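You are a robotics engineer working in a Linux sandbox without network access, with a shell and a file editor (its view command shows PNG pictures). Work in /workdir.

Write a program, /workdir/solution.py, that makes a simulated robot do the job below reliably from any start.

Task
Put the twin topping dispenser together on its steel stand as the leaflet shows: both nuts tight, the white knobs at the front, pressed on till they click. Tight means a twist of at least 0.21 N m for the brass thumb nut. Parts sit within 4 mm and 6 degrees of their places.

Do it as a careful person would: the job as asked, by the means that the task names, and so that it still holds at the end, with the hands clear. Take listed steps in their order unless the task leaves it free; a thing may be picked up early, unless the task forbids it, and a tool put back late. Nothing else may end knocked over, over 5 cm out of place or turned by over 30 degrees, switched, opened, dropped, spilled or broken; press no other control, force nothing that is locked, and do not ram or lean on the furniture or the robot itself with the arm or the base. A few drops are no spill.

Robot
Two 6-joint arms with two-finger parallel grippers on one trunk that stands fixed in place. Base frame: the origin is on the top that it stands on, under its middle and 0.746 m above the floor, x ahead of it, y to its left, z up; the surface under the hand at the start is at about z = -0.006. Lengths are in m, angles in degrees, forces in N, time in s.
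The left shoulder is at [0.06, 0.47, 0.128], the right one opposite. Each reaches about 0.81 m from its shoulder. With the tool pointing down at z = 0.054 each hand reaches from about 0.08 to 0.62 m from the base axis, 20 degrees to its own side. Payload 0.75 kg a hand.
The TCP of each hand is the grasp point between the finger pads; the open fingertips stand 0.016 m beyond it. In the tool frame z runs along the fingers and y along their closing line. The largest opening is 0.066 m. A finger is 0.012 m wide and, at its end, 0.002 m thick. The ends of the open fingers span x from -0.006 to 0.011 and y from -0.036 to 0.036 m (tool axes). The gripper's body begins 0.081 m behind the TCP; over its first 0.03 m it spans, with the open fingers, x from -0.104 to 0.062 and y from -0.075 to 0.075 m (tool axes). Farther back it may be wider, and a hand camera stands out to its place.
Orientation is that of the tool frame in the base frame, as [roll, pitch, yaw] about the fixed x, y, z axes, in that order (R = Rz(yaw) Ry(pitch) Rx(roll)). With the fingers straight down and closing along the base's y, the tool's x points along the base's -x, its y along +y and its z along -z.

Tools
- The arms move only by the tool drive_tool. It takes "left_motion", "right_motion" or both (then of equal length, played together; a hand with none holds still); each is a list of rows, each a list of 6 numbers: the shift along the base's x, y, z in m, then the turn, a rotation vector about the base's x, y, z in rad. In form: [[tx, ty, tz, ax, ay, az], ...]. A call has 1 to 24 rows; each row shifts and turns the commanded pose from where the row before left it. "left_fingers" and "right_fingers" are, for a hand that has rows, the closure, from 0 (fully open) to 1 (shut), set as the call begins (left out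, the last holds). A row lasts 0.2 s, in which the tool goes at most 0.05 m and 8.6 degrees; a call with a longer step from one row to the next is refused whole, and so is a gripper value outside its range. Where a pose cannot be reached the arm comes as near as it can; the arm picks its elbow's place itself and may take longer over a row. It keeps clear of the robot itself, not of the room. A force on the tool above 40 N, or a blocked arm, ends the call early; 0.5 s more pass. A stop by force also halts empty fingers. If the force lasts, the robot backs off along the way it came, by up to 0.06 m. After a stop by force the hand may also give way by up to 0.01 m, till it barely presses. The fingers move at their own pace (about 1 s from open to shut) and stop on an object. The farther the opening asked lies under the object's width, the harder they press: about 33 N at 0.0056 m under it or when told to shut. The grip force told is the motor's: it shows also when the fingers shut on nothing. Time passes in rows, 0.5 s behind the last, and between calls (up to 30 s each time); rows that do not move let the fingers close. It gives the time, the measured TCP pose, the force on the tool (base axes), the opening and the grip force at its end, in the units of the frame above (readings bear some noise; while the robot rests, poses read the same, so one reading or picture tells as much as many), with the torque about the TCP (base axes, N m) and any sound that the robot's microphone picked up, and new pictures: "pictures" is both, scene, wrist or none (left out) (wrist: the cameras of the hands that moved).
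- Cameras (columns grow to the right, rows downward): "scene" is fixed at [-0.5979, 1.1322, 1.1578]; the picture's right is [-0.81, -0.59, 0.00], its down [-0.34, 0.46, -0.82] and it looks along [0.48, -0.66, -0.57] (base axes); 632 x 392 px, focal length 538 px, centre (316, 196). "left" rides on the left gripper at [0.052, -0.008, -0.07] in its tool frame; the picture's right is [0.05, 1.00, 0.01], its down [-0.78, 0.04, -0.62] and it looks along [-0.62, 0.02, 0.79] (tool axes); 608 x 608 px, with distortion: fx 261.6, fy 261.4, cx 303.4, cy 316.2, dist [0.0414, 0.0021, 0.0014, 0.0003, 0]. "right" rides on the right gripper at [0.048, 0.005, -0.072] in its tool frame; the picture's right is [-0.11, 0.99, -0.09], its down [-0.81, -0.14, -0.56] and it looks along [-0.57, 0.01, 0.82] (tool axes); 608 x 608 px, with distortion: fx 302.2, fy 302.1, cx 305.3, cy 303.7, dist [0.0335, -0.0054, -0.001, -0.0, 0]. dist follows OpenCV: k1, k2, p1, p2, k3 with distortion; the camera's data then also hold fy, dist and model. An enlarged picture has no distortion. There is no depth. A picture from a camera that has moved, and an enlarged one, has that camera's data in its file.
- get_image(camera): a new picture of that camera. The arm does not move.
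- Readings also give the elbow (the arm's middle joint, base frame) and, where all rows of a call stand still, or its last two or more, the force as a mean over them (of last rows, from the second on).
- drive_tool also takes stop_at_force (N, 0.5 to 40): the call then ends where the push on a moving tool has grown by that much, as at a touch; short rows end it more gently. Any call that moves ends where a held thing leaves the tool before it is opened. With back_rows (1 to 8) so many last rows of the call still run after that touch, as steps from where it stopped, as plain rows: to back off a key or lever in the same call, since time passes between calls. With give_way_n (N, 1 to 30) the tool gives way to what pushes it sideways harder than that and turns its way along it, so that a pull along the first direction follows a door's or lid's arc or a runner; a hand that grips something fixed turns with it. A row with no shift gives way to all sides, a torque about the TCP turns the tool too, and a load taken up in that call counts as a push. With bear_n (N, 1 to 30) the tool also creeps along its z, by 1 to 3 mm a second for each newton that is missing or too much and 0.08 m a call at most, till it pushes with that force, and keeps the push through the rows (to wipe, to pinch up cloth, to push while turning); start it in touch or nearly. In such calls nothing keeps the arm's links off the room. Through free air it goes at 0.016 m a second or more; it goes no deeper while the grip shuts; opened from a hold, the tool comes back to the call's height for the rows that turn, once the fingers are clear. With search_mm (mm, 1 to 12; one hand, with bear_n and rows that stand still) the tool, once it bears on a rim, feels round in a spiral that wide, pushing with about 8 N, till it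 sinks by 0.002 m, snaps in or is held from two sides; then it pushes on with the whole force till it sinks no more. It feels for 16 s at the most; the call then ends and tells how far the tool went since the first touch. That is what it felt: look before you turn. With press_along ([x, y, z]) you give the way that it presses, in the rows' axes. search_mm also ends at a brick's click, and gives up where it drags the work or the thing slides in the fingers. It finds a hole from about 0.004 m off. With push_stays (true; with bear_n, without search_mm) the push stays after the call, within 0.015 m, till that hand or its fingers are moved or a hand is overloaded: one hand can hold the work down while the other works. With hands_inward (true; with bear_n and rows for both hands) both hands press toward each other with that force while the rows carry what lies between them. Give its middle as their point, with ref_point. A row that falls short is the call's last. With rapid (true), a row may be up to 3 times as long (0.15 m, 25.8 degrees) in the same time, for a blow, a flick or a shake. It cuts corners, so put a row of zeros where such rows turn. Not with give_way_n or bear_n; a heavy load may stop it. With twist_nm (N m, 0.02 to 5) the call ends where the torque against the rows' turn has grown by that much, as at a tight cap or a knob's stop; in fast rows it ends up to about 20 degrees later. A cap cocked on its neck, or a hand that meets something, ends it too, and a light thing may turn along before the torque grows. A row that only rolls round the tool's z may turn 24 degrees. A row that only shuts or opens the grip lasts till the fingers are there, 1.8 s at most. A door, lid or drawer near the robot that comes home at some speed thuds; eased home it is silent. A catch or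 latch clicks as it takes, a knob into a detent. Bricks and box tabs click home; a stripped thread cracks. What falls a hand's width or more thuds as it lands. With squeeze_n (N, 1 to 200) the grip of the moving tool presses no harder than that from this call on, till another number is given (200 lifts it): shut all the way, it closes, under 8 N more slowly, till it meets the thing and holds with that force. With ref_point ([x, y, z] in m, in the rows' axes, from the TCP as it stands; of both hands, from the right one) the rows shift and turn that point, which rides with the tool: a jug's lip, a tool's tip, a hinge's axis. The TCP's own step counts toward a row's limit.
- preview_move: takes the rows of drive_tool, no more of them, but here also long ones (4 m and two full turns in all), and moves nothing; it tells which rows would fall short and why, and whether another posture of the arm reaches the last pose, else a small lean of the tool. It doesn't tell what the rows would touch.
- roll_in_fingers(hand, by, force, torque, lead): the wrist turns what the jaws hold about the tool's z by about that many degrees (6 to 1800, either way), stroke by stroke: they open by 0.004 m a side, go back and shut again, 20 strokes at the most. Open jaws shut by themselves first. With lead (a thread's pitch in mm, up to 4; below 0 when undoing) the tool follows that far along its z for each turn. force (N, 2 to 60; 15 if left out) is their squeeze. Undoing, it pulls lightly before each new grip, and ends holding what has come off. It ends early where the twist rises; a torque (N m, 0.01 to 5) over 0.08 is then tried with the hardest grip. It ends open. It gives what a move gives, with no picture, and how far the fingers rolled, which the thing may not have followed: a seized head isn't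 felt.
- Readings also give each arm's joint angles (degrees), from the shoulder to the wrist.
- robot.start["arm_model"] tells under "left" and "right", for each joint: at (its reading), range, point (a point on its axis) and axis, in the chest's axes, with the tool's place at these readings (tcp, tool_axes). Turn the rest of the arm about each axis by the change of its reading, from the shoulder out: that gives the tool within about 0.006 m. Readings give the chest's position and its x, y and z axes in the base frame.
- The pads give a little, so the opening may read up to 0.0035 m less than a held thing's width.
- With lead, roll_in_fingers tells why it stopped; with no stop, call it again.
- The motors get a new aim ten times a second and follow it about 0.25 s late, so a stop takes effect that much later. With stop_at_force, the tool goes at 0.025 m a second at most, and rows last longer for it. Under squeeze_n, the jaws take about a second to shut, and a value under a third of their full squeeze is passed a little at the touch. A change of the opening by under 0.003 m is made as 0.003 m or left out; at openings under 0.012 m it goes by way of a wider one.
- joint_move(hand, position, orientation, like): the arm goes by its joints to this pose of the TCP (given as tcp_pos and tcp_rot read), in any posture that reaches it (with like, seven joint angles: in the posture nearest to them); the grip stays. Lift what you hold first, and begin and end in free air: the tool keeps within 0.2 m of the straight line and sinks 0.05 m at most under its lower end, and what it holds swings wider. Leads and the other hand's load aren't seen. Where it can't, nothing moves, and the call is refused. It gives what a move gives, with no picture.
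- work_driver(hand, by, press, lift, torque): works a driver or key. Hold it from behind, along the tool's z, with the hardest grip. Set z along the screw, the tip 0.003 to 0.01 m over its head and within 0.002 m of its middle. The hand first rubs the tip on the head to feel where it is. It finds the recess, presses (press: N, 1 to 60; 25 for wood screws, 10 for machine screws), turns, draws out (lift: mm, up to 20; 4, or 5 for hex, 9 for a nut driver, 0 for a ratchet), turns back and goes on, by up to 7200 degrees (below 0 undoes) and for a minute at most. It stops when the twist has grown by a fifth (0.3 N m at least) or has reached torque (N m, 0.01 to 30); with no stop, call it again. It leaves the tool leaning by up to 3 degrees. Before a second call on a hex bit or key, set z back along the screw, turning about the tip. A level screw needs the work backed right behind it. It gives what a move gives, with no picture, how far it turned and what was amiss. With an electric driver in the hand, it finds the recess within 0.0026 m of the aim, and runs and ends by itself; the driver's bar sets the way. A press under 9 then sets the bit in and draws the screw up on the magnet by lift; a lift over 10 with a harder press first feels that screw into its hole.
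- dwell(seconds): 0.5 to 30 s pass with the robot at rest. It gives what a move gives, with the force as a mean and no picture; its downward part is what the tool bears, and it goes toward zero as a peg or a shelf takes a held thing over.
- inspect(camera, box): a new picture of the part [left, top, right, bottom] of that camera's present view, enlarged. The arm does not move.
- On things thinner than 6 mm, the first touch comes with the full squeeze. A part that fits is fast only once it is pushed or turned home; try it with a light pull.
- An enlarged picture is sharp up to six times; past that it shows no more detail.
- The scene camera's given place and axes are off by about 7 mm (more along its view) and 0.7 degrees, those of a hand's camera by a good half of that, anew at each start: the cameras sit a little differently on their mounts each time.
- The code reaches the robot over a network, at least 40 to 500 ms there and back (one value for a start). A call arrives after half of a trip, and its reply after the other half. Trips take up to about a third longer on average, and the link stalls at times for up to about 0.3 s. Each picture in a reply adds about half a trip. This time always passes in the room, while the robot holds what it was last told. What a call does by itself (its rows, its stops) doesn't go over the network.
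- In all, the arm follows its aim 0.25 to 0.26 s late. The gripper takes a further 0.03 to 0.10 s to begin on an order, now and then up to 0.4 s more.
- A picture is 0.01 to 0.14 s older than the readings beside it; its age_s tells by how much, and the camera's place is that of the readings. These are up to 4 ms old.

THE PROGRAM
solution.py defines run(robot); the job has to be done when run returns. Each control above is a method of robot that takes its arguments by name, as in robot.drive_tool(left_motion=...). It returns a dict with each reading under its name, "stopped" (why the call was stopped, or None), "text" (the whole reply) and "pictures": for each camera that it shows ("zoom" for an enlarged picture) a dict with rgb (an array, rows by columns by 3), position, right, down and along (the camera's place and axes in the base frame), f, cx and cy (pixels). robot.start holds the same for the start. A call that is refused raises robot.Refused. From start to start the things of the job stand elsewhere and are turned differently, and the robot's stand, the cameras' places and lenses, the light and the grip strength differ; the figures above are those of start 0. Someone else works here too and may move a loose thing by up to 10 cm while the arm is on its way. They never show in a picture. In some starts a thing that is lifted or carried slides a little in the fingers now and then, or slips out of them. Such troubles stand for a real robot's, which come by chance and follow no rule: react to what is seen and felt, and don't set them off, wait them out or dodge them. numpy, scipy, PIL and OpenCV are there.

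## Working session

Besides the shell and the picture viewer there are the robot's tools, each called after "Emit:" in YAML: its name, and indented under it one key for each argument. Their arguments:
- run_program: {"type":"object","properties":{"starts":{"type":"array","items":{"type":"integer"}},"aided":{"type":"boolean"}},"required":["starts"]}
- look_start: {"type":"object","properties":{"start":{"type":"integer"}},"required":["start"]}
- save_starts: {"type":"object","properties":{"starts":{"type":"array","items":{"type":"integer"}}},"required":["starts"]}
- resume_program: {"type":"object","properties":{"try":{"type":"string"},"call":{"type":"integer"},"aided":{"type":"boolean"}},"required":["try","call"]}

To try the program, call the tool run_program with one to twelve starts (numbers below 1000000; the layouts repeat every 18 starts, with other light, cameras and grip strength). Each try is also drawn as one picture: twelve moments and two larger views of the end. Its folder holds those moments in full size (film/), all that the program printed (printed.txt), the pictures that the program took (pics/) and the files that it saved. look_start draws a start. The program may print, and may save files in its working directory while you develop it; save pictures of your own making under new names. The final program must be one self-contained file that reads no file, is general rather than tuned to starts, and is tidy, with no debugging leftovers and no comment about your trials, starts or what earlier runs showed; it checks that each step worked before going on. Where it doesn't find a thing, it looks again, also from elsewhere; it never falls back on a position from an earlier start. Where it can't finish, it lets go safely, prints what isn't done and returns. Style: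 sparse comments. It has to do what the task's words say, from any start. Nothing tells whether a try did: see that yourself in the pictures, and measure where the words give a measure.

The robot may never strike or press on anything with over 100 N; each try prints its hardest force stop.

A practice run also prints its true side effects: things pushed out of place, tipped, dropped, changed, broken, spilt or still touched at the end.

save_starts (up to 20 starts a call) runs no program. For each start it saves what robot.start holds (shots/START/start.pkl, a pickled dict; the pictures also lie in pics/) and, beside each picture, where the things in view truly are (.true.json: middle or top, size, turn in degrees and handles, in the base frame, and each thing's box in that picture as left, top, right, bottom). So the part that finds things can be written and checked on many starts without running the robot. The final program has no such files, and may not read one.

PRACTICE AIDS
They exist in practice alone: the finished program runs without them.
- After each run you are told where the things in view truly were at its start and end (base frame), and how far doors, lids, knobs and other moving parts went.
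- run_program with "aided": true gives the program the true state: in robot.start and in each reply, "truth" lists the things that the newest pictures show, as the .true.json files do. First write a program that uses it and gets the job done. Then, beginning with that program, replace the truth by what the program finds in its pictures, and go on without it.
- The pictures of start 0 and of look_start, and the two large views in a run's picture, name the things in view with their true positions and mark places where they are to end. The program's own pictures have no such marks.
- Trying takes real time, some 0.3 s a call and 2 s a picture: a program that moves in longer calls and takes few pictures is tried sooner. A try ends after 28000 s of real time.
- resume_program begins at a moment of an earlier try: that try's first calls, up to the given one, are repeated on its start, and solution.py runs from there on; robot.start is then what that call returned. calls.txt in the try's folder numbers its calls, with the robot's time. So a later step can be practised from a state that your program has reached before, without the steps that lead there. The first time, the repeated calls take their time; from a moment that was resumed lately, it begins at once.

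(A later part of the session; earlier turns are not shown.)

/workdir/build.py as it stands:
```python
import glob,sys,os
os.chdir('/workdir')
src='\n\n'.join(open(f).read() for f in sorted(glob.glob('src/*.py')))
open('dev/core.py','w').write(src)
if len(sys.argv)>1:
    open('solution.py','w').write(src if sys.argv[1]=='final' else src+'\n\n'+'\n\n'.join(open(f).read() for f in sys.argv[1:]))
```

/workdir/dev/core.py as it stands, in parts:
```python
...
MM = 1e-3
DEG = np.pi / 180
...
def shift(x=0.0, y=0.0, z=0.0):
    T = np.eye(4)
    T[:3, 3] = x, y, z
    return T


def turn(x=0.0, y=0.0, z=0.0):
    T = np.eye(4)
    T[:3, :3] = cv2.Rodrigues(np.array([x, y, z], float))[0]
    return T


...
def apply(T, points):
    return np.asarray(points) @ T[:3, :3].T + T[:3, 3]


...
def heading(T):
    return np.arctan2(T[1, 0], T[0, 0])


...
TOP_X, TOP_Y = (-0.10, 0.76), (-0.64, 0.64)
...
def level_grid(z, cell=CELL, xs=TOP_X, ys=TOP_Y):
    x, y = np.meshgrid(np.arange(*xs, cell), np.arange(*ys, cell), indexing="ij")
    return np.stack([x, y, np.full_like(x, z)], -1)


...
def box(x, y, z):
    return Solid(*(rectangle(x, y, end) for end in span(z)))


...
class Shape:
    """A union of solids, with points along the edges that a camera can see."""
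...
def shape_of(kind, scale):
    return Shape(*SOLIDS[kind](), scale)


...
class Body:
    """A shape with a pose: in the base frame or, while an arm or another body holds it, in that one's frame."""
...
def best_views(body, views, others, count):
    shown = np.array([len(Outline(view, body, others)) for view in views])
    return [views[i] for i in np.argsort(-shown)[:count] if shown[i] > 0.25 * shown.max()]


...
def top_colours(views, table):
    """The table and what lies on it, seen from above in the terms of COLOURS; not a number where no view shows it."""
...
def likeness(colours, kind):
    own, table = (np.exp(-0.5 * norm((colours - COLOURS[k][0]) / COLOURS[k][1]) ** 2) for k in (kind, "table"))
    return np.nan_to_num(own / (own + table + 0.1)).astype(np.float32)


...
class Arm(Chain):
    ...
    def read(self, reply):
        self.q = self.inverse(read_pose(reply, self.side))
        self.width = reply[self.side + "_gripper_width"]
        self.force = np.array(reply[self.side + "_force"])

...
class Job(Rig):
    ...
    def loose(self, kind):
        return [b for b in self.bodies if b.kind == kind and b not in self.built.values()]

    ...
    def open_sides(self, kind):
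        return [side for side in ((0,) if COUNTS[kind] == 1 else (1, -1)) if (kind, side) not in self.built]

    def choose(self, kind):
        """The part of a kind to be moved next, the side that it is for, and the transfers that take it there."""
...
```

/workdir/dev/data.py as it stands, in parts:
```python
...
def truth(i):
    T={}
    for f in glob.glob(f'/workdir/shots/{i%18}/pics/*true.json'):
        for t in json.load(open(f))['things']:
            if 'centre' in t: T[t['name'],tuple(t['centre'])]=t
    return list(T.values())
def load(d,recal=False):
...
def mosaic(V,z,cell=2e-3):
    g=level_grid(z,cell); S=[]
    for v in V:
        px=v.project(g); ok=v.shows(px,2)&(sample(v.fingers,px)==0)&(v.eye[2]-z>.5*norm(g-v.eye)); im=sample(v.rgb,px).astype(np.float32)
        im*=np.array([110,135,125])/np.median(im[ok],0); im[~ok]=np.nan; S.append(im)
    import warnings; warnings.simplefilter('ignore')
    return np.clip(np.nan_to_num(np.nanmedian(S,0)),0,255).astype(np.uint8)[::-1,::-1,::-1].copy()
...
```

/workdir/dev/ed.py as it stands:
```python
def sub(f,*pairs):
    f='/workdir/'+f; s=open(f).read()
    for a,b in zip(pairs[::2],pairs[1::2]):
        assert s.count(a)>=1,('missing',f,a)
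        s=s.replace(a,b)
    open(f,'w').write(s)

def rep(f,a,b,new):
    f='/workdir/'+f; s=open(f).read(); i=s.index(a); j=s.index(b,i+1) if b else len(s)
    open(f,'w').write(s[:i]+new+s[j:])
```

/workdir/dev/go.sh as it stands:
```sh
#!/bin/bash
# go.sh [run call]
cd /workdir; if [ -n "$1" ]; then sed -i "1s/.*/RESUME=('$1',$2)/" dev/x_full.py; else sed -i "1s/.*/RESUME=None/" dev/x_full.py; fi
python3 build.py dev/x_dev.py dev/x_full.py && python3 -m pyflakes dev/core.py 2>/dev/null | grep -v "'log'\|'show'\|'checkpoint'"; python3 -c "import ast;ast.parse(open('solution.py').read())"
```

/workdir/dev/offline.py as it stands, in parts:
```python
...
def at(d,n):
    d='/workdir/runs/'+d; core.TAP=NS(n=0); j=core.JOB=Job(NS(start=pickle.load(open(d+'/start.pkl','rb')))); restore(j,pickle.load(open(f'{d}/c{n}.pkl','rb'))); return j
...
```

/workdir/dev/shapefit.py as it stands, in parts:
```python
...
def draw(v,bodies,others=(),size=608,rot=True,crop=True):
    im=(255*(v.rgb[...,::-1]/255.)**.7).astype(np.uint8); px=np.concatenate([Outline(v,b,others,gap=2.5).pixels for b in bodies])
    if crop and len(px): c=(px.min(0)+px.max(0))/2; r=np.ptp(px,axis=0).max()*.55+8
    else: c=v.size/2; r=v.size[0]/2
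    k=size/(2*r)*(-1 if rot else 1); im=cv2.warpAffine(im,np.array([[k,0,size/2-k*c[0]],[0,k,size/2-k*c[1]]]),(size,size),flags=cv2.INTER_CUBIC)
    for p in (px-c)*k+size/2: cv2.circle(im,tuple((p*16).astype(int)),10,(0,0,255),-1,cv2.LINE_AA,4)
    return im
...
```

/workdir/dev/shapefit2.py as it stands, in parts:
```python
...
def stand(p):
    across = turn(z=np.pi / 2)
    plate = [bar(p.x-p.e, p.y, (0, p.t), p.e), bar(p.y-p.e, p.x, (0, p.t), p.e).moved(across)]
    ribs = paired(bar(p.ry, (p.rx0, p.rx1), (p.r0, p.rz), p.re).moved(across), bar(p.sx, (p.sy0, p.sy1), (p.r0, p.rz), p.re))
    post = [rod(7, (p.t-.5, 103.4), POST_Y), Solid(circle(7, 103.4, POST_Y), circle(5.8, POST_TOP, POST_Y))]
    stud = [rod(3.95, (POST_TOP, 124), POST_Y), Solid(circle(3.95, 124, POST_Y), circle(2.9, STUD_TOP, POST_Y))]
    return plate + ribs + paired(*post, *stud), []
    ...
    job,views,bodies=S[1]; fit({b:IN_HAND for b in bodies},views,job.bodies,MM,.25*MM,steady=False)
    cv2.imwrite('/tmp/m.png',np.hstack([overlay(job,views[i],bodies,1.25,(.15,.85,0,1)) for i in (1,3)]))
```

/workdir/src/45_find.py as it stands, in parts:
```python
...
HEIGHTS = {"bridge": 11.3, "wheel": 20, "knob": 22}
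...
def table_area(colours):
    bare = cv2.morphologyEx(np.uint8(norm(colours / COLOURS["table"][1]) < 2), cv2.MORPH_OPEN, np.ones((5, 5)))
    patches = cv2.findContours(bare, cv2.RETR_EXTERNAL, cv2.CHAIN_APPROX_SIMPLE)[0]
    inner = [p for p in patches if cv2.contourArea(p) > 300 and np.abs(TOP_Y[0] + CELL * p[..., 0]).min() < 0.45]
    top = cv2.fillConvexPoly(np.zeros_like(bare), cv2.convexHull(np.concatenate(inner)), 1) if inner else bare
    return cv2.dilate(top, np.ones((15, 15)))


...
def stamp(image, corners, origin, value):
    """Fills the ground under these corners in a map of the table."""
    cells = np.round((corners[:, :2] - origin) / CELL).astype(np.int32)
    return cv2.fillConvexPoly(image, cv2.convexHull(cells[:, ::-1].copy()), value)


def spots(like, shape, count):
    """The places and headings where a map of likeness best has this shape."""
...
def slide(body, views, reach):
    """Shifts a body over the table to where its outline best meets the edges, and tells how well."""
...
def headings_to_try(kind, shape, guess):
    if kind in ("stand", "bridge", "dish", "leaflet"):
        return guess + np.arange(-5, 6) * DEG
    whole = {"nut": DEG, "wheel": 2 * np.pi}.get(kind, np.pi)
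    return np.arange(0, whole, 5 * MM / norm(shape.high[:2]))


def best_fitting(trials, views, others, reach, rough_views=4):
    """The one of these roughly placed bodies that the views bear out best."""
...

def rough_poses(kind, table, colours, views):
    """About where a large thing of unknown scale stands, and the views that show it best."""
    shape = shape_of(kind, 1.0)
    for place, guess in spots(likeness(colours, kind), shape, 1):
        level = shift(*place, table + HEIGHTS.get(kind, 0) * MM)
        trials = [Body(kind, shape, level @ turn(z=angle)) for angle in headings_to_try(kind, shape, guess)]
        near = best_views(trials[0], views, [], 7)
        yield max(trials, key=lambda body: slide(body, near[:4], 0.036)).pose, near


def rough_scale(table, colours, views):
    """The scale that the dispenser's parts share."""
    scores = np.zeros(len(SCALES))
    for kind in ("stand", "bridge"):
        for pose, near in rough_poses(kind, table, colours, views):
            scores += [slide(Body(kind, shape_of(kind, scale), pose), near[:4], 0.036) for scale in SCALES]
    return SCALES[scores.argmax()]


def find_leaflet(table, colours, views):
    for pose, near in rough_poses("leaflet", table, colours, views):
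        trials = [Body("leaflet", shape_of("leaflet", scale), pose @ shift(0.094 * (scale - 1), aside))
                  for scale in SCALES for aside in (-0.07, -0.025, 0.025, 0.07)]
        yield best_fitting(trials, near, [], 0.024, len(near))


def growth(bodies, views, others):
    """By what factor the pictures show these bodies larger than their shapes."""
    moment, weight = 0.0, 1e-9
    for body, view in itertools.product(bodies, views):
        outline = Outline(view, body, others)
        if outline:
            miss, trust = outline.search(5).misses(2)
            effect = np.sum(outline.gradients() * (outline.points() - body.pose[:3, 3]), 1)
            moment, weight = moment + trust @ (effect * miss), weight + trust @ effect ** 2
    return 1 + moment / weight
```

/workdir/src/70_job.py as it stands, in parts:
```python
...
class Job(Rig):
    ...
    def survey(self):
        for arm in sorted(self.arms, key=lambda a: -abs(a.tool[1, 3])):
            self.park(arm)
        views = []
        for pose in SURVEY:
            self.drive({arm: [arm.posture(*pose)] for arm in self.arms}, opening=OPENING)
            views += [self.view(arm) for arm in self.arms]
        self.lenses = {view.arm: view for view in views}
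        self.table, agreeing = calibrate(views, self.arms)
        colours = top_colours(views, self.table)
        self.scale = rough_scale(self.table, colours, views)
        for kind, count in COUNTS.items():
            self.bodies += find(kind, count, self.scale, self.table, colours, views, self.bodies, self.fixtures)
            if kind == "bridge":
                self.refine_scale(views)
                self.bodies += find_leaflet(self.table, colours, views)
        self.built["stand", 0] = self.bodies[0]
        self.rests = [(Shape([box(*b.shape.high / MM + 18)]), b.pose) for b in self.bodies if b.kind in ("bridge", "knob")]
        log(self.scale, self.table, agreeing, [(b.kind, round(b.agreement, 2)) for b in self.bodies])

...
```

```bash
cd /workdir && cat dev/x_dev.py dev/x_full.py dev/offline.py dev/data.py dev/t_plan.py dev/t_lay.py dev/ed.py; ls runs; df -h . | tail -1; free -m; nproc
```

```text
import resource,pickle,time,os,sys,traceback
np.set_printoptions(suppress=True,linewidth=200,precision=2,legacy='1.25')
class Tap:
    def __init__(s,robot,n=0): s.r=robot; s.start=robot.start; s.Refused=robot.Refused; s.n=n; s.log=[]
    def __getattr__(s,name):
        def f(**k):
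            s.n+=1; r=getattr(s.r,name)(**k); s.log+=[(name,dict(k),r)]*(s.n<40)
            x=' | '.join(l for l in r['text'].split('\n') if l and not l.startswith(('left_','right_','left joints','right joints','chest','time','stops so far')))
            if x and name not in('get_image','inspect'): log('  >',name,x[:400])
            return r
        return f
def fmt(x):
    if isinstance(x,np.ndarray) and x.shape==(6,): return '['+' '.join(f'{v:.1f}' for v in x[:3]/MM)+' | '+' '.join(f'{v:.1f}' for v in x[3:]/DEG)+']'
    if isinstance(x,np.ndarray) and x.shape==(3,): return '['+' '.join(f'{v:.1f}' for v in (x/MM if abs(x).max()<.7 else x))+']'
    if isinstance(x,float): return f'{x:.3g}'
    return str(x)
def log(*a):
    print(TAP.n,*map(fmt,a),file=open('log.txt','a') if isinstance(TAP,Tap) else None)
    if isinstance(TAP,Tap) and str(a[0]) in('DONE','ERROR','LOST','FAILED'): print(TAP.n,*map(fmt,a))
def show(tag,views,bodies,size=450):
    ims=[]
    if not views: return
    for v in views:
        im=(255*(v.rgb[...,::-1]/255.)**.7).astype(np.uint8); P=[Outline(v,b,JOB.bodies,gap=3).pixels for b in bodies]; im=np.ascontiguousarray(im)
        for j,px in enumerate(P):
            for p in px: cv2.circle(im,tuple((p*16).astype(int)),6,(0,255,255) if j else (255,0,255),-1,cv2.LINE_AA,4)
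        ims.append(cv2.resize(im[::-1,::-1],(608,608)))
    cv2.imwrite(f'v{TAP.n:03d}_{tag}.jpg',np.hstack(ims),[1,92])
    dump(f'v{TAP.n:03d}_{tag}.pkl',views,bodies)
def state(j):
    return dict(rests=[(s.high,p) for s,p in j.rests],n=TAP.n,table=j.table,scale=j.scale,arms=[(a.errors,(a.lags,a.rising,a.aim),a.bracket) for a in j.arms],reply={k:v for k,v in j.reply.items() if k!='pictures'},
      bodies=[(b.kind,round(b.shape.high[1]/shape_of(b.kind,1.).high[1],4),b.pose if isinstance(b.holder,Arm) else b.placed,isinstance(b.holder,Arm) and b.holder.side) for b in j.bodies],last=j.last_seen,agree=[b.agreement for b in j.bodies],built={k:j.bodies.index(b) for k,b in j.built.items()})
def dump(f,views,bodies): pickle.dump((state(JOB),[v.raw for v in views],[JOB.bodies.index(b) for b in bodies if b in JOB.bodies]),open(f,'wb'))
def restore(j,s):
    j.table,j.scale=s['table'],s['scale']; A={a.side:a for a in j.arms}; j.reply=s['reply']; j.bodies=[]
    for a,(e,l,b) in zip(j.arms,s['arms']): a.bracket=b; a.set_errors(e); a.lags,a.rising,a.aim=l[:3]; a.read(j.reply)
    for k,sc,p,h in s['bodies']:
        b=Body(k,shape_of(k,sc),p); j.bodies.append(b)
        if h: b.holder=A[h]; A[h].held=b; A[h].held_width=A[h].width; A[h].grip=Grip(b.shape,inv(b.pose),A[h].width,0)
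    for b,x in zip(j.bodies,s.get('agree',[.5]*99)): b.agreement=x
    j.last_seen=s.get('last',{})
    j.rests=[(Shape([box(*h/MM)]),p) for h,p in s.get('rests',[])]
    j.built={k:j.bodies[i] for k,i in s['built'].items()}
    for k,b in j.built.items():
        if k[0]!='stand': b.hand_to(j.support(*k))
    j.lenses={a:View(j.robot.start['pictures'][a.side],a,j.arms,j.robot.start) for a in j.arms}
_vi=View.__init__
def _vinit(s,p,arm,arms,reply): _vi(s,p,arm,arms,reply); s.raw=(p,arm.side,{k:v for k,v in reply.items() if k!='pictures'})
View.__init__=_vinit
def checkpoint(): pickle.dump(state(JOB),open(f'c{TAP.n}.pkl','wb')); log('checkpoint',round(time.time()-T0),'s cpu',round(time.process_time()),'MB',resource.getrusage(0).ru_maxrss//1024)
def begin(robot,resume=None):
    global TAP,JOB,T0
    T0=time.time(); TAP=Tap(robot)
    if robot.start.get('time',0)>1:
        d,n=resume; TAP.start=pickle.load(open(f'/workdir/runs/{d}/start.pkl','rb')); TAP.n=n
    pickle.dump(TAP.start,open('start.pkl','wb')); JOB=Job(TAP)
    if TAP.n:
        restore(JOB,pickle.load(open(f'/workdir/runs/{d}/c{n}.pkl','rb')))
    return JOB
def save_survey():
    L=[]
    for name,k,r in TAP.log:
        if name=='drive_tool': last=r
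        if name=='get_image': L.append((k['camera'],r['pictures'][k['camera']],last))
    pickle.dump((TAP.start,L),open('log.pkl','wb'))
RESUME=None
def run(robot):
    job=begin(robot,RESUME)
    try:
        if not job.bodies: job.survey(); save_survey(); TAP.log=[]
        job.assemble(); log('DONE')
    except Exception: log('ERROR',traceback.format_exc()[-260:])
    checkpoint()
import sys; sys.path.insert(0,'/workdir/dev')
from data import *; import core
exec(open('/workdir/dev/x_dev.py').read(),core.__dict__); from core import *
def job_of(d):
    rig,V=load(d); st=pickle.load(open(f'/workdir/runs/{d}/log.pkl','rb'))[0]; core.TAP=NS(n=0); j=core.JOB=Job(NS(start=st)); j.table=rig.table
    for a,b in zip(j.arms,rig.arms): a.set_errors(b.errors); a.q=a.posture(*PARKED)
    j.scale,F=pickle.load(open(f'/workdir/runs/{d}/found.pkl','rb')); j.bodies=[Body(k,shape_of(k,j.scale),p) for k,p in F]; j.built['stand',0]=j.bodies[0]
    return j
def shot(d,n):
    d='/workdir/runs/'+d; s,raw,ids=pickle.load(open(glob.glob(f'{d}/v{n:03d}*.pkl')[0],'rb')); core.TAP=NS(n=0); j=core.JOB=Job(NS(start=pickle.load(open(d+'/start.pkl','rb')))); restore(j,s); A={a.side:a for a in j.arms}
    return j,[View(p,A[h],j.arms,r) for p,h,r in raw],[j.bodies[i] for i in ids]
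def overlay(job,v,bodies,k=2,crop=(0,1,0,1),gamma=.55):
    im=(255*(v.rgb[...,::-1]/255.)**gamma).astype(np.uint8); im=cv2.resize(im,None,fx=k,fy=k,interpolation=cv2.INTER_CUBIC)
    for j,b in enumerate(bodies):
        for p in Outline(v,b,job.bodies,gap=5).pixels: cv2.circle(im,tuple((((p+.5)*k-.5)*16).astype(int)),12,(0,255,255) if j else (255,0,255),-1,cv2.LINE_AA,4)
    h=im.shape[0]; return im[::-1,::-1][int(h*crop[0]):int(h*crop[1]),int(h*crop[2]):int(h*crop[3])]
def at(d,n):
    d='/workdir/runs/'+d; core.TAP=NS(n=0); j=core.JOB=Job(NS(start=pickle.load(open(d+'/start.pkl','rb')))); restore(j,pickle.load(open(f'{d}/c{n}.pkl','rb'))); return j
def why(j,b,pose=None):
    pose=b.placed if pose is None else pose
    for a in j.arms:
        for g in grips_of(b.kind,j.scale):
            T=pose@g.pose; s=[float(a.strain(x)) for x in (T,shift(z=.05)@T,pose@g.backed(.03))]
            if s[0]<np.inf:
                q=a.readings(T); R=robot_bodies(a,q,g.opening(.012))
                G=sorted((round(gap_between(r,(o.shape,o.placed),.02)*1e3),i,o.kind) for i,r in enumerate(R[:4]) for o in j.bodies if o is not b)
                print(a.side,round(np.arccos(-T[2,2])/DEG),round(g.width*1e3),np.round(s,1),(q/DEG).round(),[x for x in G if x[0]<20][:3],a.kept_out(q,g.opening(.012)))
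from core import *; import pickle,time,glob,json,os,sys
from plot import grid
from types import SimpleNamespace as NS
np.set_printoptions(suppress=True,linewidth=200,precision=2)
def truth(i):
    T={}
    for f in glob.glob(f'/workdir/shots/{i%18}/pics/*true.json'):
        for t in json.load(open(f))['things']:
            if 'centre' in t: T[t['name'],tuple(t['centre'])]=t
    return list(T.values())
def load(d,recal=False):
    d='/workdir/runs/'+d; st,log=pickle.load(open(d+'/log.pkl','rb')); rig=Rig(NS(start=st)); A={a.side:a for a in rig.arms}
    V=[View(l[1],A[l[0]],rig.arms,l[2]) for l in log]
    if recal or not os.path.exists(d+'/cal.pkl'):
        z,n=calibrate(V[:22],rig.arms); pickle.dump((z,n,[a.errors for a in rig.arms]),open(d+'/cal.pkl','wb'))
    rig.table,rig.agree,E=pickle.load(open(d+'/cal.pkl','rb'))
    for a,e in zip(rig.arms,E): a.set_errors(e)
    for v in V: v.place()
    rig.log=log; rig.truth=truth(int(d.split('start')[-1]))
    return rig,V
def mosaic(V,z,cell=2e-3):
    g=level_grid(z,cell); S=[]
    for v in V:
        px=v.project(g); ok=v.shows(px,2)&(sample(v.fingers,px)==0)&(v.eye[2]-z>.5*norm(g-v.eye)); im=sample(v.rgb,px).astype(np.float32)
        im*=np.array([110,135,125])/np.median(im[ok],0); im[~ok]=np.nan; S.append(im)
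    import warnings; warnings.simplefilter('ignore')
    return np.clip(np.nan_to_num(np.nanmedian(S,0)),0,255).astype(np.uint8)[::-1,::-1,::-1].copy()
def draw(v,bodies,others=(),size=400,rot=True,crop=True):
    im=(255*(v.rgb[...,::-1]/255.)**.7).astype(np.uint8); P=[Outline(v,b,others,gap=2.5).pixels for b in bodies]; px=P[0] if crop==1 else np.concatenate(P)
    if crop and len(px): c=(px.min(0)+px.max(0))/2; r=np.ptp(px,axis=0).max()*.6+8
    else: c=v.size/2; r=v.size[0]/2
    k=size/(2*r)*(-1 if rot else 1); im=cv2.warpAffine(im,np.array([[k,0,size/2-k*c[0]],[0,k,size/2-k*c[1]]]),(size,size),flags=cv2.INTER_CUBIC)
    for j,px in enumerate(P):
        for p in (px-c)*k+size/2: cv2.circle(im,tuple((p*16).astype(int)),8,(0,255,255) if j else (255,0,255),-1,cv2.LINE_AA,4)
    return im
def true_bodies(rig):
    s=round([t for t in rig.truth if t['name']=='dispenser bridge'][0]['size'][0]/.28,3); B=[]
    for t in rig.truth:
        k=t['name'].split()[-1]
        if k not in SOLIDS: continue
        pose=shift(.0035)@shift(*t['centre'][:2],{'bridge':11.3,'wheel':20,'knob':22}.get(k,0)*s*MM+rig.table)@turn(z=(t['yaw']+90)*DEG)
        if k=='wheel': pose=pose@shift(.01*s)
        B.append(Body(k,shape_of(k,s),pose))
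    return s,B
NOM={'dispenser bridge':(280,56,8),'spill dish':(170,56,20),'topping hopper':(63,96,125),'hopper lid':(58,98,28),'topping chute':(56,46,54),'dispenser stand':(280,120,125),'paddle wheel':(45,0,72),'brass thumb nut':(30,30,16),'paddle knob':(0,0,26)}
def true_scale(i):
    S=np.arange(.9,1.1,.0001); c=0
    for t in truth(i):
        for n,x in zip(NOM.get(t['name'],()),t.get('size',())):
            if n: c=c+(abs(S*n-x*1e3)>.5)
    S=S[c==c.min()]; return round(S.mean(),4),round(np.ptp(S)/2,4),c.min()
import sys; sys.path.insert(0,'/workdir/dev')
from offline import *
for d in sys.argv[1:]:
    j=at(d,min(int(os.path.basename(f)[1:-4]) for f in glob.glob(f'/workdir/runs/{d}/c*.pkl'))); out=[]; t=time.time()
    for a in j.arms: a.q=a.posture(*PARKED)
    for kind in SEATS:
        while j.open_sides(kind):
            try: b,side,T=j.choose(kind)
            except Failed as e: out.append(kind.upper()+' FAIL'); b,side,T=j.loose(kind)[0],j.open_sides(kind)[0],[]
            out.append(f'{kind}{side}:'+'+'.join(f'{x.arm.side[0]}{np.arccos(-x.grip.pose[2,2])/DEG:.0f}w{x.grip.width/MM:.0f}' for x in T))
            if T: a,g,_=T[0]; q=a.q; j.route(a,a.readings(b.pose@g.backed(.03)))
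            b.pose=j.seat(kind,side); b.hand_to(j.support(kind,side)); j.built[kind,side]=b
    print(d,round(time.time()-t),*out)
import sys; sys.path.insert(0,'/workdir/dev')
from offline import *
def layout(i):
    j=at('031_start6',35); j.truth=truth(i); j.table=-.005; j.scale,j.bodies=true_bodies(j)
    for a in j.arms: a.set_errors(np.zeros(18)); a.q=a.posture(*PARKED)
    if i==0: j.bodies.append(Body('stand',shape_of('stand',j.scale),shift(.362,-.047,j.table)@turn(z=5*DEG)))
    S=[b for b in j.bodies if b.kind=='stand']
    if not S: return
    j.built={('stand',0):S[0]}; j.rests = [(Shape([box(*b.shape.high / MM + 18)]), b.pose) for b in j.bodies if b.kind in ("bridge", "knob")]
    return j
def jog(j,b,rng):
    P=b.pose
    for _ in range(30):
        b.pose=shift(*direction(rng.uniform(0,7),0)*rng.uniform(.04,.1))@P; c=apply(b.pose,b.shape.corners)
        if c[:,0].min()>-.01 and c[:,0].max()<.68 and abs(c[:,1]).max()<.58 and min(gap_between((b.shape,b.pose),o,.02) for o in j.fixtures+j.rests+[(o.shape,o.placed) for o in j.bodies if o is not b])>.006: return
    b.pose=P
if __name__=='__main__':
  rng=np.random.default_rng(int(sys.argv[1]))
  for i in range(int(sys.argv[2]),18,2):
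    j=layout(i); out=[]
    if not j: print(i,'no stand'); continue
    for kind in SEATS:
        while j.open_sides(kind):
            if not j.loose(kind): b=Body(kind,shape_of(kind,j.scale),np.eye(4)); j.bodies.append(b); side=j.open_sides(kind)[0]; out.append('(no '+kind+')')
            else:
                try: b,side,T=j.choose(kind); out+=[f'{kind}x{len(T)}']*(len(T)>1)
                except Failed as e: b,side=j.loose(kind)[0],j.open_sides(kind)[0]; out.append(f'{kind.upper()} FAIL {b.pose[:2,3]}')
                P=b.pose
                for _ in range(3*(kind not in('bridge','knob'))):
                    jog(j,b,rng)
                    if not j.plan(b,side)[0]: out.append(f'moved {kind} {b.pose[:2,3]}')
                    b.pose=P
            b.pose=j.seat(kind,side); b.hand_to(j.support(kind,side)); j.built[kind,side]=b
    print(i,*out,flush=True)
def sub(f,*pairs):
    f='/workdir/'+f; s=open(f).read()
    for a,b in zip(pairs[::2],pairs[1::2]):
        assert s.count(a)>=1,('missing',f,a)
        s=s.replace(a,b)
    open(f,'w').write(s)

def rep(f,a,b,new):
    f='/workdir/'+f; s=open(f).read(); i=s.index(a); j=s.index(b,i+1) if b else len(s)
    open(f,'w').write(s[:i]+new+s[j:])
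002_start0
003_start0
004_start0
005_start0
006_start0
006_start1
007_start0
008_start0
009_start0
009_start1
009_start2
009_start3
009_start4
009_start5
010_start2
011_start2
012_start2
013_start2
014_start2
015_start2
016_start2
017_start2
018_start2
019_start2
020_start2
021_start2
022_start2
023_start2
024_start2
025_start2
026_start2
027_start2
028_start2
029_start2
030_start2
031_start0
031_start1
031_start3
031_start4
031_start5
031_start6
032_start1
032_start5
/dev/vda        252G  3.4G   78G   5% /
               total        used        free      shared  buff/cache   available
Mem:            3984         315        3434          13         459        3669
Swap:              0           0           0
2
```

```bash
cd /workdir && python3 build.py && cat > /tmp/b2.py <<'E'
import sys; sys.path.insert(0,'/workdir/dev')
from offline import *
ims=[]
for i in (0,1,3,4,5,6):
    rig,V=load(f'031_start{i}'); C=top_colours(V,rig.table)
    print(i,[(t['centre'],t.get('yaw'),t.get('size')) for t in rig.truth if 'leaf' in t['name']])
    m=np.vstack([mosaic(V,rig.table+.018),np.uint8(255*likeness(C,'leaflet')[::-1,::-1,None].repeat(3,2))[:220]])
    ims.append(cv2.resize(m,None,fx=.7,fy=.7))
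cv2.imwrite('/tmp/m.png',np.vstack([np.hstack(ims[:3]),np.hstack(ims[3:])]))
for i in range(18): print(i,[(t['centre'],t.get('yaw'),t.get('size')) for t in truth(i) if 'leaf' in t['name']])
E
python3 /tmp/b2.py
```

```text
0 []
1 []
3 []
4 []
5 []
6 []
0 []
1 []
2 [([0.615, -0.273, 0.115], -81.0, [0.388, 0.178, 0.245])]
3 []
4 []
5 []
6 []
7 [([0.59, -0.427, 0.13], -92.0, [0.429, 0.197, 0.271])]
8 []
9 [([0.548, -0.4, 0.122], -96.0, [0.409, 0.188, 0.259])]
10 [([0.652, -0.341, 0.124], -91.0, [0.401, 0.184, 0.253])]
11 []
12 []
13 []
14 []
15 [([0.666, -0.342, 0.119], -91.0, [0.4, 0.183, 0.252])]
16 []
17 []
```

View /tmp/m.png

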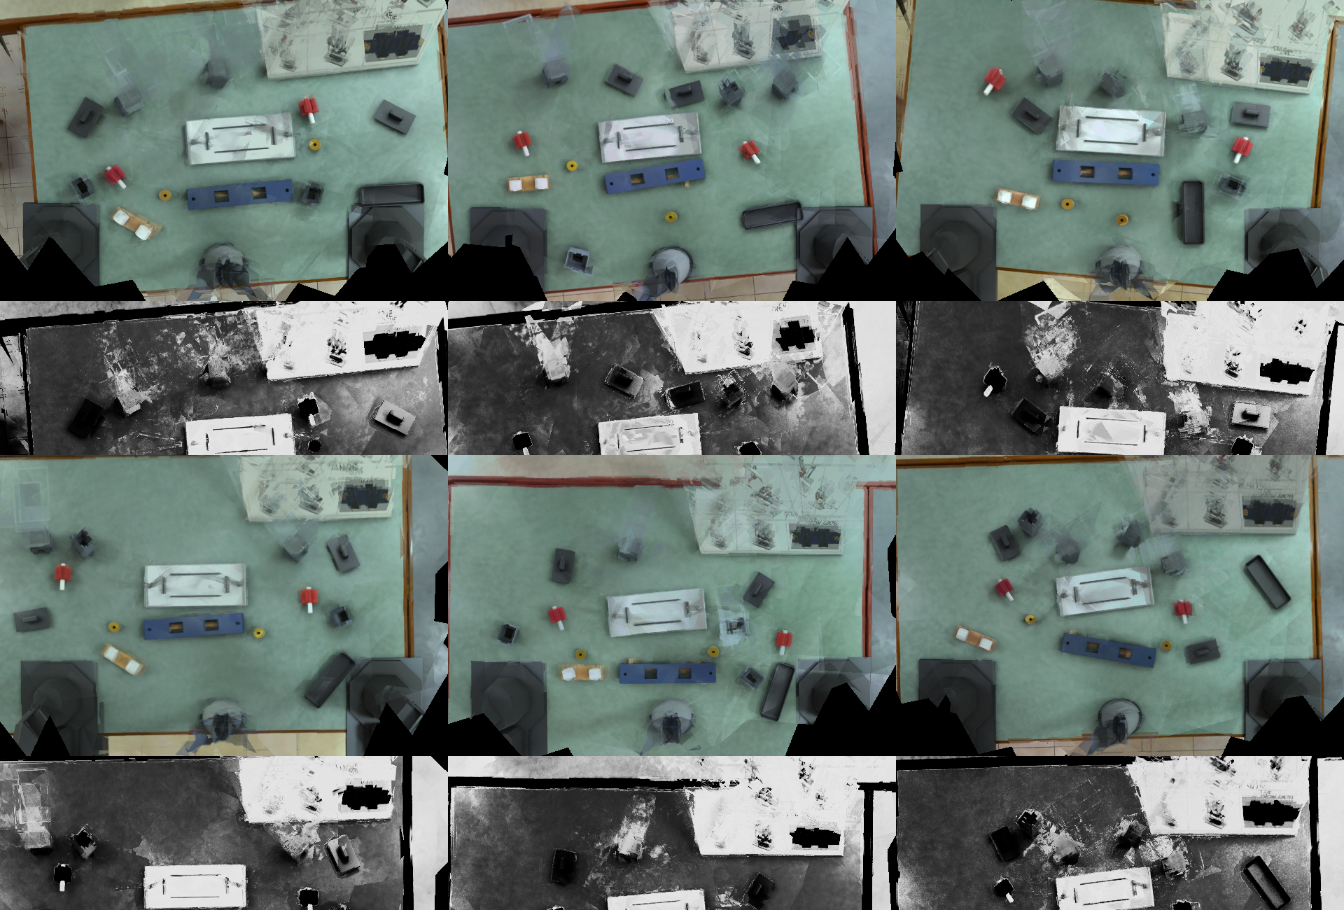

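```bash
cd /workdir && cat > /tmp/e.py <<'E'
exec(open('/workdir/dev/ed.py').read())
rep('src/45_find.py','def find_leaflet','def growth','''def find_leaflet(table, colours, views, stand):
    """The board with the leaflet, found by the long white edge at its foot."""
    white = stamp(likeness(colours, "leaflet"), apply(stand.pose, 1.1 * stand.shape.corners), (TOP_X[0], TOP_Y[0]), 0)
    edges = np.maximum(white - np.roll(white, 6, 0), 0) * (level_grid(0)[..., 0] > 0.3)
    for place, guess in spots(edges * table_area(colours), Shape([box(6, 205, 1)]), 1):
        trials = [Body("leaflet", shape_of("leaflet", scale), shift(*place, table) @ turn(z=guess + angle) @ shift(0.085 * scale))
                  for scale in SCALES for angle in np.linspace(-1.5, 1.5, 4) * DEG]
        near = best_views(trials[len(trials) // 2], views, [], 7)
        yield best_fitting(trials, near, [], 0.024, len(near))


''')
sub('src/45_find.py','''def rough_poses(kind, table, colours, views):
    """About where a large thing of unknown scale stands, and the views that show it best."""
    shape = shape_of(kind, 1.0)
    for place, guess in spots(likeness(colours, kind), shape, 1):
        level = shift(*place, table + HEIGHTS.get(kind, 0) * MM)
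        trials = [Body(kind, shape, level @ turn(z=angle)) for angle in headings_to_try(kind, shape, guess)]
        near = best_views(trials[0], views, [], 7)
        yield max(trials, key=lambda body: slide(body, near[:4], 0.036)).pose, near


''','','''        for pose, near in rough_poses(kind, table, colours, views):
            scores +=''','''        shape = shape_of(kind, 1.0)
        for place, guess in spots(likeness(colours, kind), shape, 1):
            level = shift(*place, table + HEIGHTS.get(kind, 0) * MM)
            trials = [Body(kind, shape, level @ turn(z=angle)) for angle in headings_to_try(kind, shape, guess)]
            near = best_views(trials[0], views, [], 4)
            pose = max(trials, key=lambda body: slide(body, near, 0.036)).pose
            scores +=''','pose), near[:4], 0.036) for scale','pose), near, 0.036) for scale','("stand", "bridge", "dish", "leaflet")','("stand", "bridge", "dish")')
sub('src/70_job.py','find_leaflet(self.table, colours, views)','find_leaflet(self.table, colours, views, self.bodies[0])')
E
python3 /tmp/e.py; python3 build.py; cat > /tmp/a.py <<'E'
import sys; sys.path.insert(0,'/workdir/dev')
from offline import *
ims=[]
for d in sys.argv[1:]:
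    j=at(d,35); rig,V=load(d); V=V[:22]; C=top_colours(V,rig.table); t=time.time()
    B=list(find_leaflet(rig.table,C,V,j.bodies[0]))
    print(d,[(b.pose[:2,3].round(3).tolist(),round(heading(b.pose)/DEG-90),round(b.shape.high[1]*2,3),round(b.agreement,2)) for b in B],round(time.time()-t))
    ims.append(np.hstack([draw(v,B,(),220,crop=False) for v in best_views(B[0],V,[],2)]))
cv2.imwrite('/tmp/m.png',np.vstack([np.hstack(ims[:3]),np.hstack(ims[3:])]))
E
ls runs/031_start0 | head -20; python3 /tmp/a.py 031_start{0,1,3,4,5,6}
```

```text
c35.pkl
cal.pkl
calls.txt
film
film.png
log.pkl
log.txt
pics
printed.txt
solution.py
start.pkl
031_start0 [([0.658, -0.327], -84, 0.426, 0.52)] 3
031_start1 [([0.679, -0.22], -83, 0.398, 0.63)] 3
031_start3 [([0.617, -0.348], -97, 0.41, 0.67)] 3
031_start4 [([0.682, -0.273], -88, 0.41, 0.55)] 3
031_start5 [([0.584, -0.302], -91, 0.443, 0.55)] 3
031_start6 [([0.643, -0.295], -90, 0.418, 0.5)] 3
```

```bash
cd /workdir && cat > /tmp/e.py <<'E'
exec(open('/workdir/dev/ed.py').read())
sub('dev/t_plan.py','''            try: b,side,T=j.choose(kind)
            except Failed as e: out.append(kind.upper()+' FAIL'); b,side,T=j.loose(kind)[0],j.open_sides(kind)[0],[]
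''','''            b,side,T=j.choose(kind)
            if not T: out.append(kind.upper()+' FAIL')
''')
sub('dev/t_lay.py','''                try: b,side,T=j.choose(kind); out+=[f'{kind}x{len(T)}']*(len(T)>1)
                except Failed as e: b,side=j.loose(kind)[0],j.open_sides(kind)[0]; out.append(f'{kind.upper()} FAIL {b.pose[:2,3]}')
''','''                b,side,T=j.choose(kind); out+=[f'{kind}x{len(T)}']*(len(T)>1)
                if not T: out.append(f'{kind.upper()} FAIL {b.pose[:2,3]}')
''')
E
python3 /tmp/e.py; dev/go.sh; python3 dev/t_plan.py 031_start{0,1,3} & python3 dev/t_plan.py 031_start{4,5,6}; wait
```

```text
Traceback (most recent call last):
  File "/workdir/dev/t_plan.py", line 4, in <module>
    j=at(d,min(int(os.path.basename(f)[1:-4]) for f in glob.glob(f'/workdir/runs/{d}/c*.pkl'))); out=[]; t=time.time()
           ~~~^^^^^^^^^^^^^^^^^^^^^^^^^^^^^^^^^^^^^^^^^^^^^^^^^^^^^^^^^^^^^^^^^^^^^^^^^^^^^^^^
  File "/workdir/dev/t_plan.py", line 4, in <genexpr>
    j=at(d,min(int(os.path.basename(f)[1:-4]) for f in glob.glob(f'/workdir/runs/{d}/c*.pkl'))); out=[]; t=time.time()
               ~~~^^^^^^^^^^^^^^^^^^^^^^^^^^^
ValueError: invalid literal for int() with base 10: 'al'
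Traceback (most recent call last):
  File "/workdir/dev/t_plan.py", line 4, in <module>
    j=at(d,min(int(os.path.basename(f)[1:-4]) for f in glob.glob(f'/workdir/runs/{d}/c*.pkl'))); out=[]; t=time.time()
           ~~~^^^^^^^^^^^^^^^^^^^^^^^^^^^^^^^^^^^^^^^^^^^^^^^^^^^^^^^^^^^^^^^^^^^^^^^^^^^^^^^^
  File "/workdir/dev/t_plan.py", line 4, in <genexpr>
    j=at(d,min(int(os.path.basename(f)[1:-4]) for f in glob.glob(f'/workdir/runs/{d}/c*.pkl'))); out=[]; t=time.time()
               ~~~^^^^^^^^^^^^^^^^^^^^^^^^^^^
ValueError: invalid literal for int() with base 10: 'al'
```

```bash
cd /workdir && sed -i 's|/c\*.pkl|/c[0-9]*.pkl|' dev/t_plan.py; python3 dev/t_plan.py 031_start{0,1,3} & python3 dev/t_plan.py 031_start{4,5,6}; wait
```

```text
031_start0 6 dish0:r0w3 bridge0:r10w60 nut1:l0w32 nut-1:r30w32+r0w32 chute-1:r0w49 chute1:l40w49 wheel-1:r10w26 wheel1:l10w26 hopper1:l50w60 hopper-1:l20w60+r20w60 knob1:l40w37 knob-1:l30w37+r40w37 lid-1:r30w13 lid1:l40w40
031_start1 8 dish0:r20w56 bridge0:l10w56 nut-1:r0w30 nut1:l0w30 chute1:l0w46 chute-1:r20w46 wheel1:l10w24 wheel-1:r10w24 hopper1:l20w56 hopper-1:r40w56 knob1:l50w35 knob-1:l30w35+r40w35 lid1:l20w37 lid-1:r50w12
031_start3 6 dish0:r10w60 bridge0:l20w60 nut1:l0w32 nut-1:r0w32 chute-1:r30w50 chute1:l20w60 wheel1:l10w26 wheel-1:r0w26 hopper1:l30w60 hopper-1:r40w60 knob1:l50w37 knob-1:l50w37 lid1:l40w13 lid-1:r50w13
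031_start4 5 dish0:r20w57+l10w57 bridge0:l10w57 nut1:l0w30 nut-1:r0w30 chute1:l10w47 chute-1:r30w47 wheel1:l10w25 wheel-1:r10w25 hopper1:l20w57 hopper-1:r70w57 knob1:l50w35 knob-1:l50w35 lid1:l40w12 lid-1:r50w37
031_start5 16 dish0:r30w54+r10w54 bridge0:l10w54 nut1:l0w29 nut-1:r30w29+r0w29 chute1:l0w45 chute-1:r10w45 wheel1:l10w24 wheel-1:r0w24 hopper1:l20w54 hopper-1:r30w54 knob1:l40w33 knob-1:l40w33+r40w33 lid1:l20w36 lid-1:r40w12
031_start6 9 dish0:r10w53 bridge0:l10w53 nut-1:r0w29 nut1:l0w29 chute1:l0w44 chute-1:l30w44 wheel1:l10w23 wheel-1:r10w23 hopper1:l30w53 hopper-1:r40w53 knob1:l40w33 knob-1:l10w33+r40w33 lid1:l20w35 lid-1:r40w11
```

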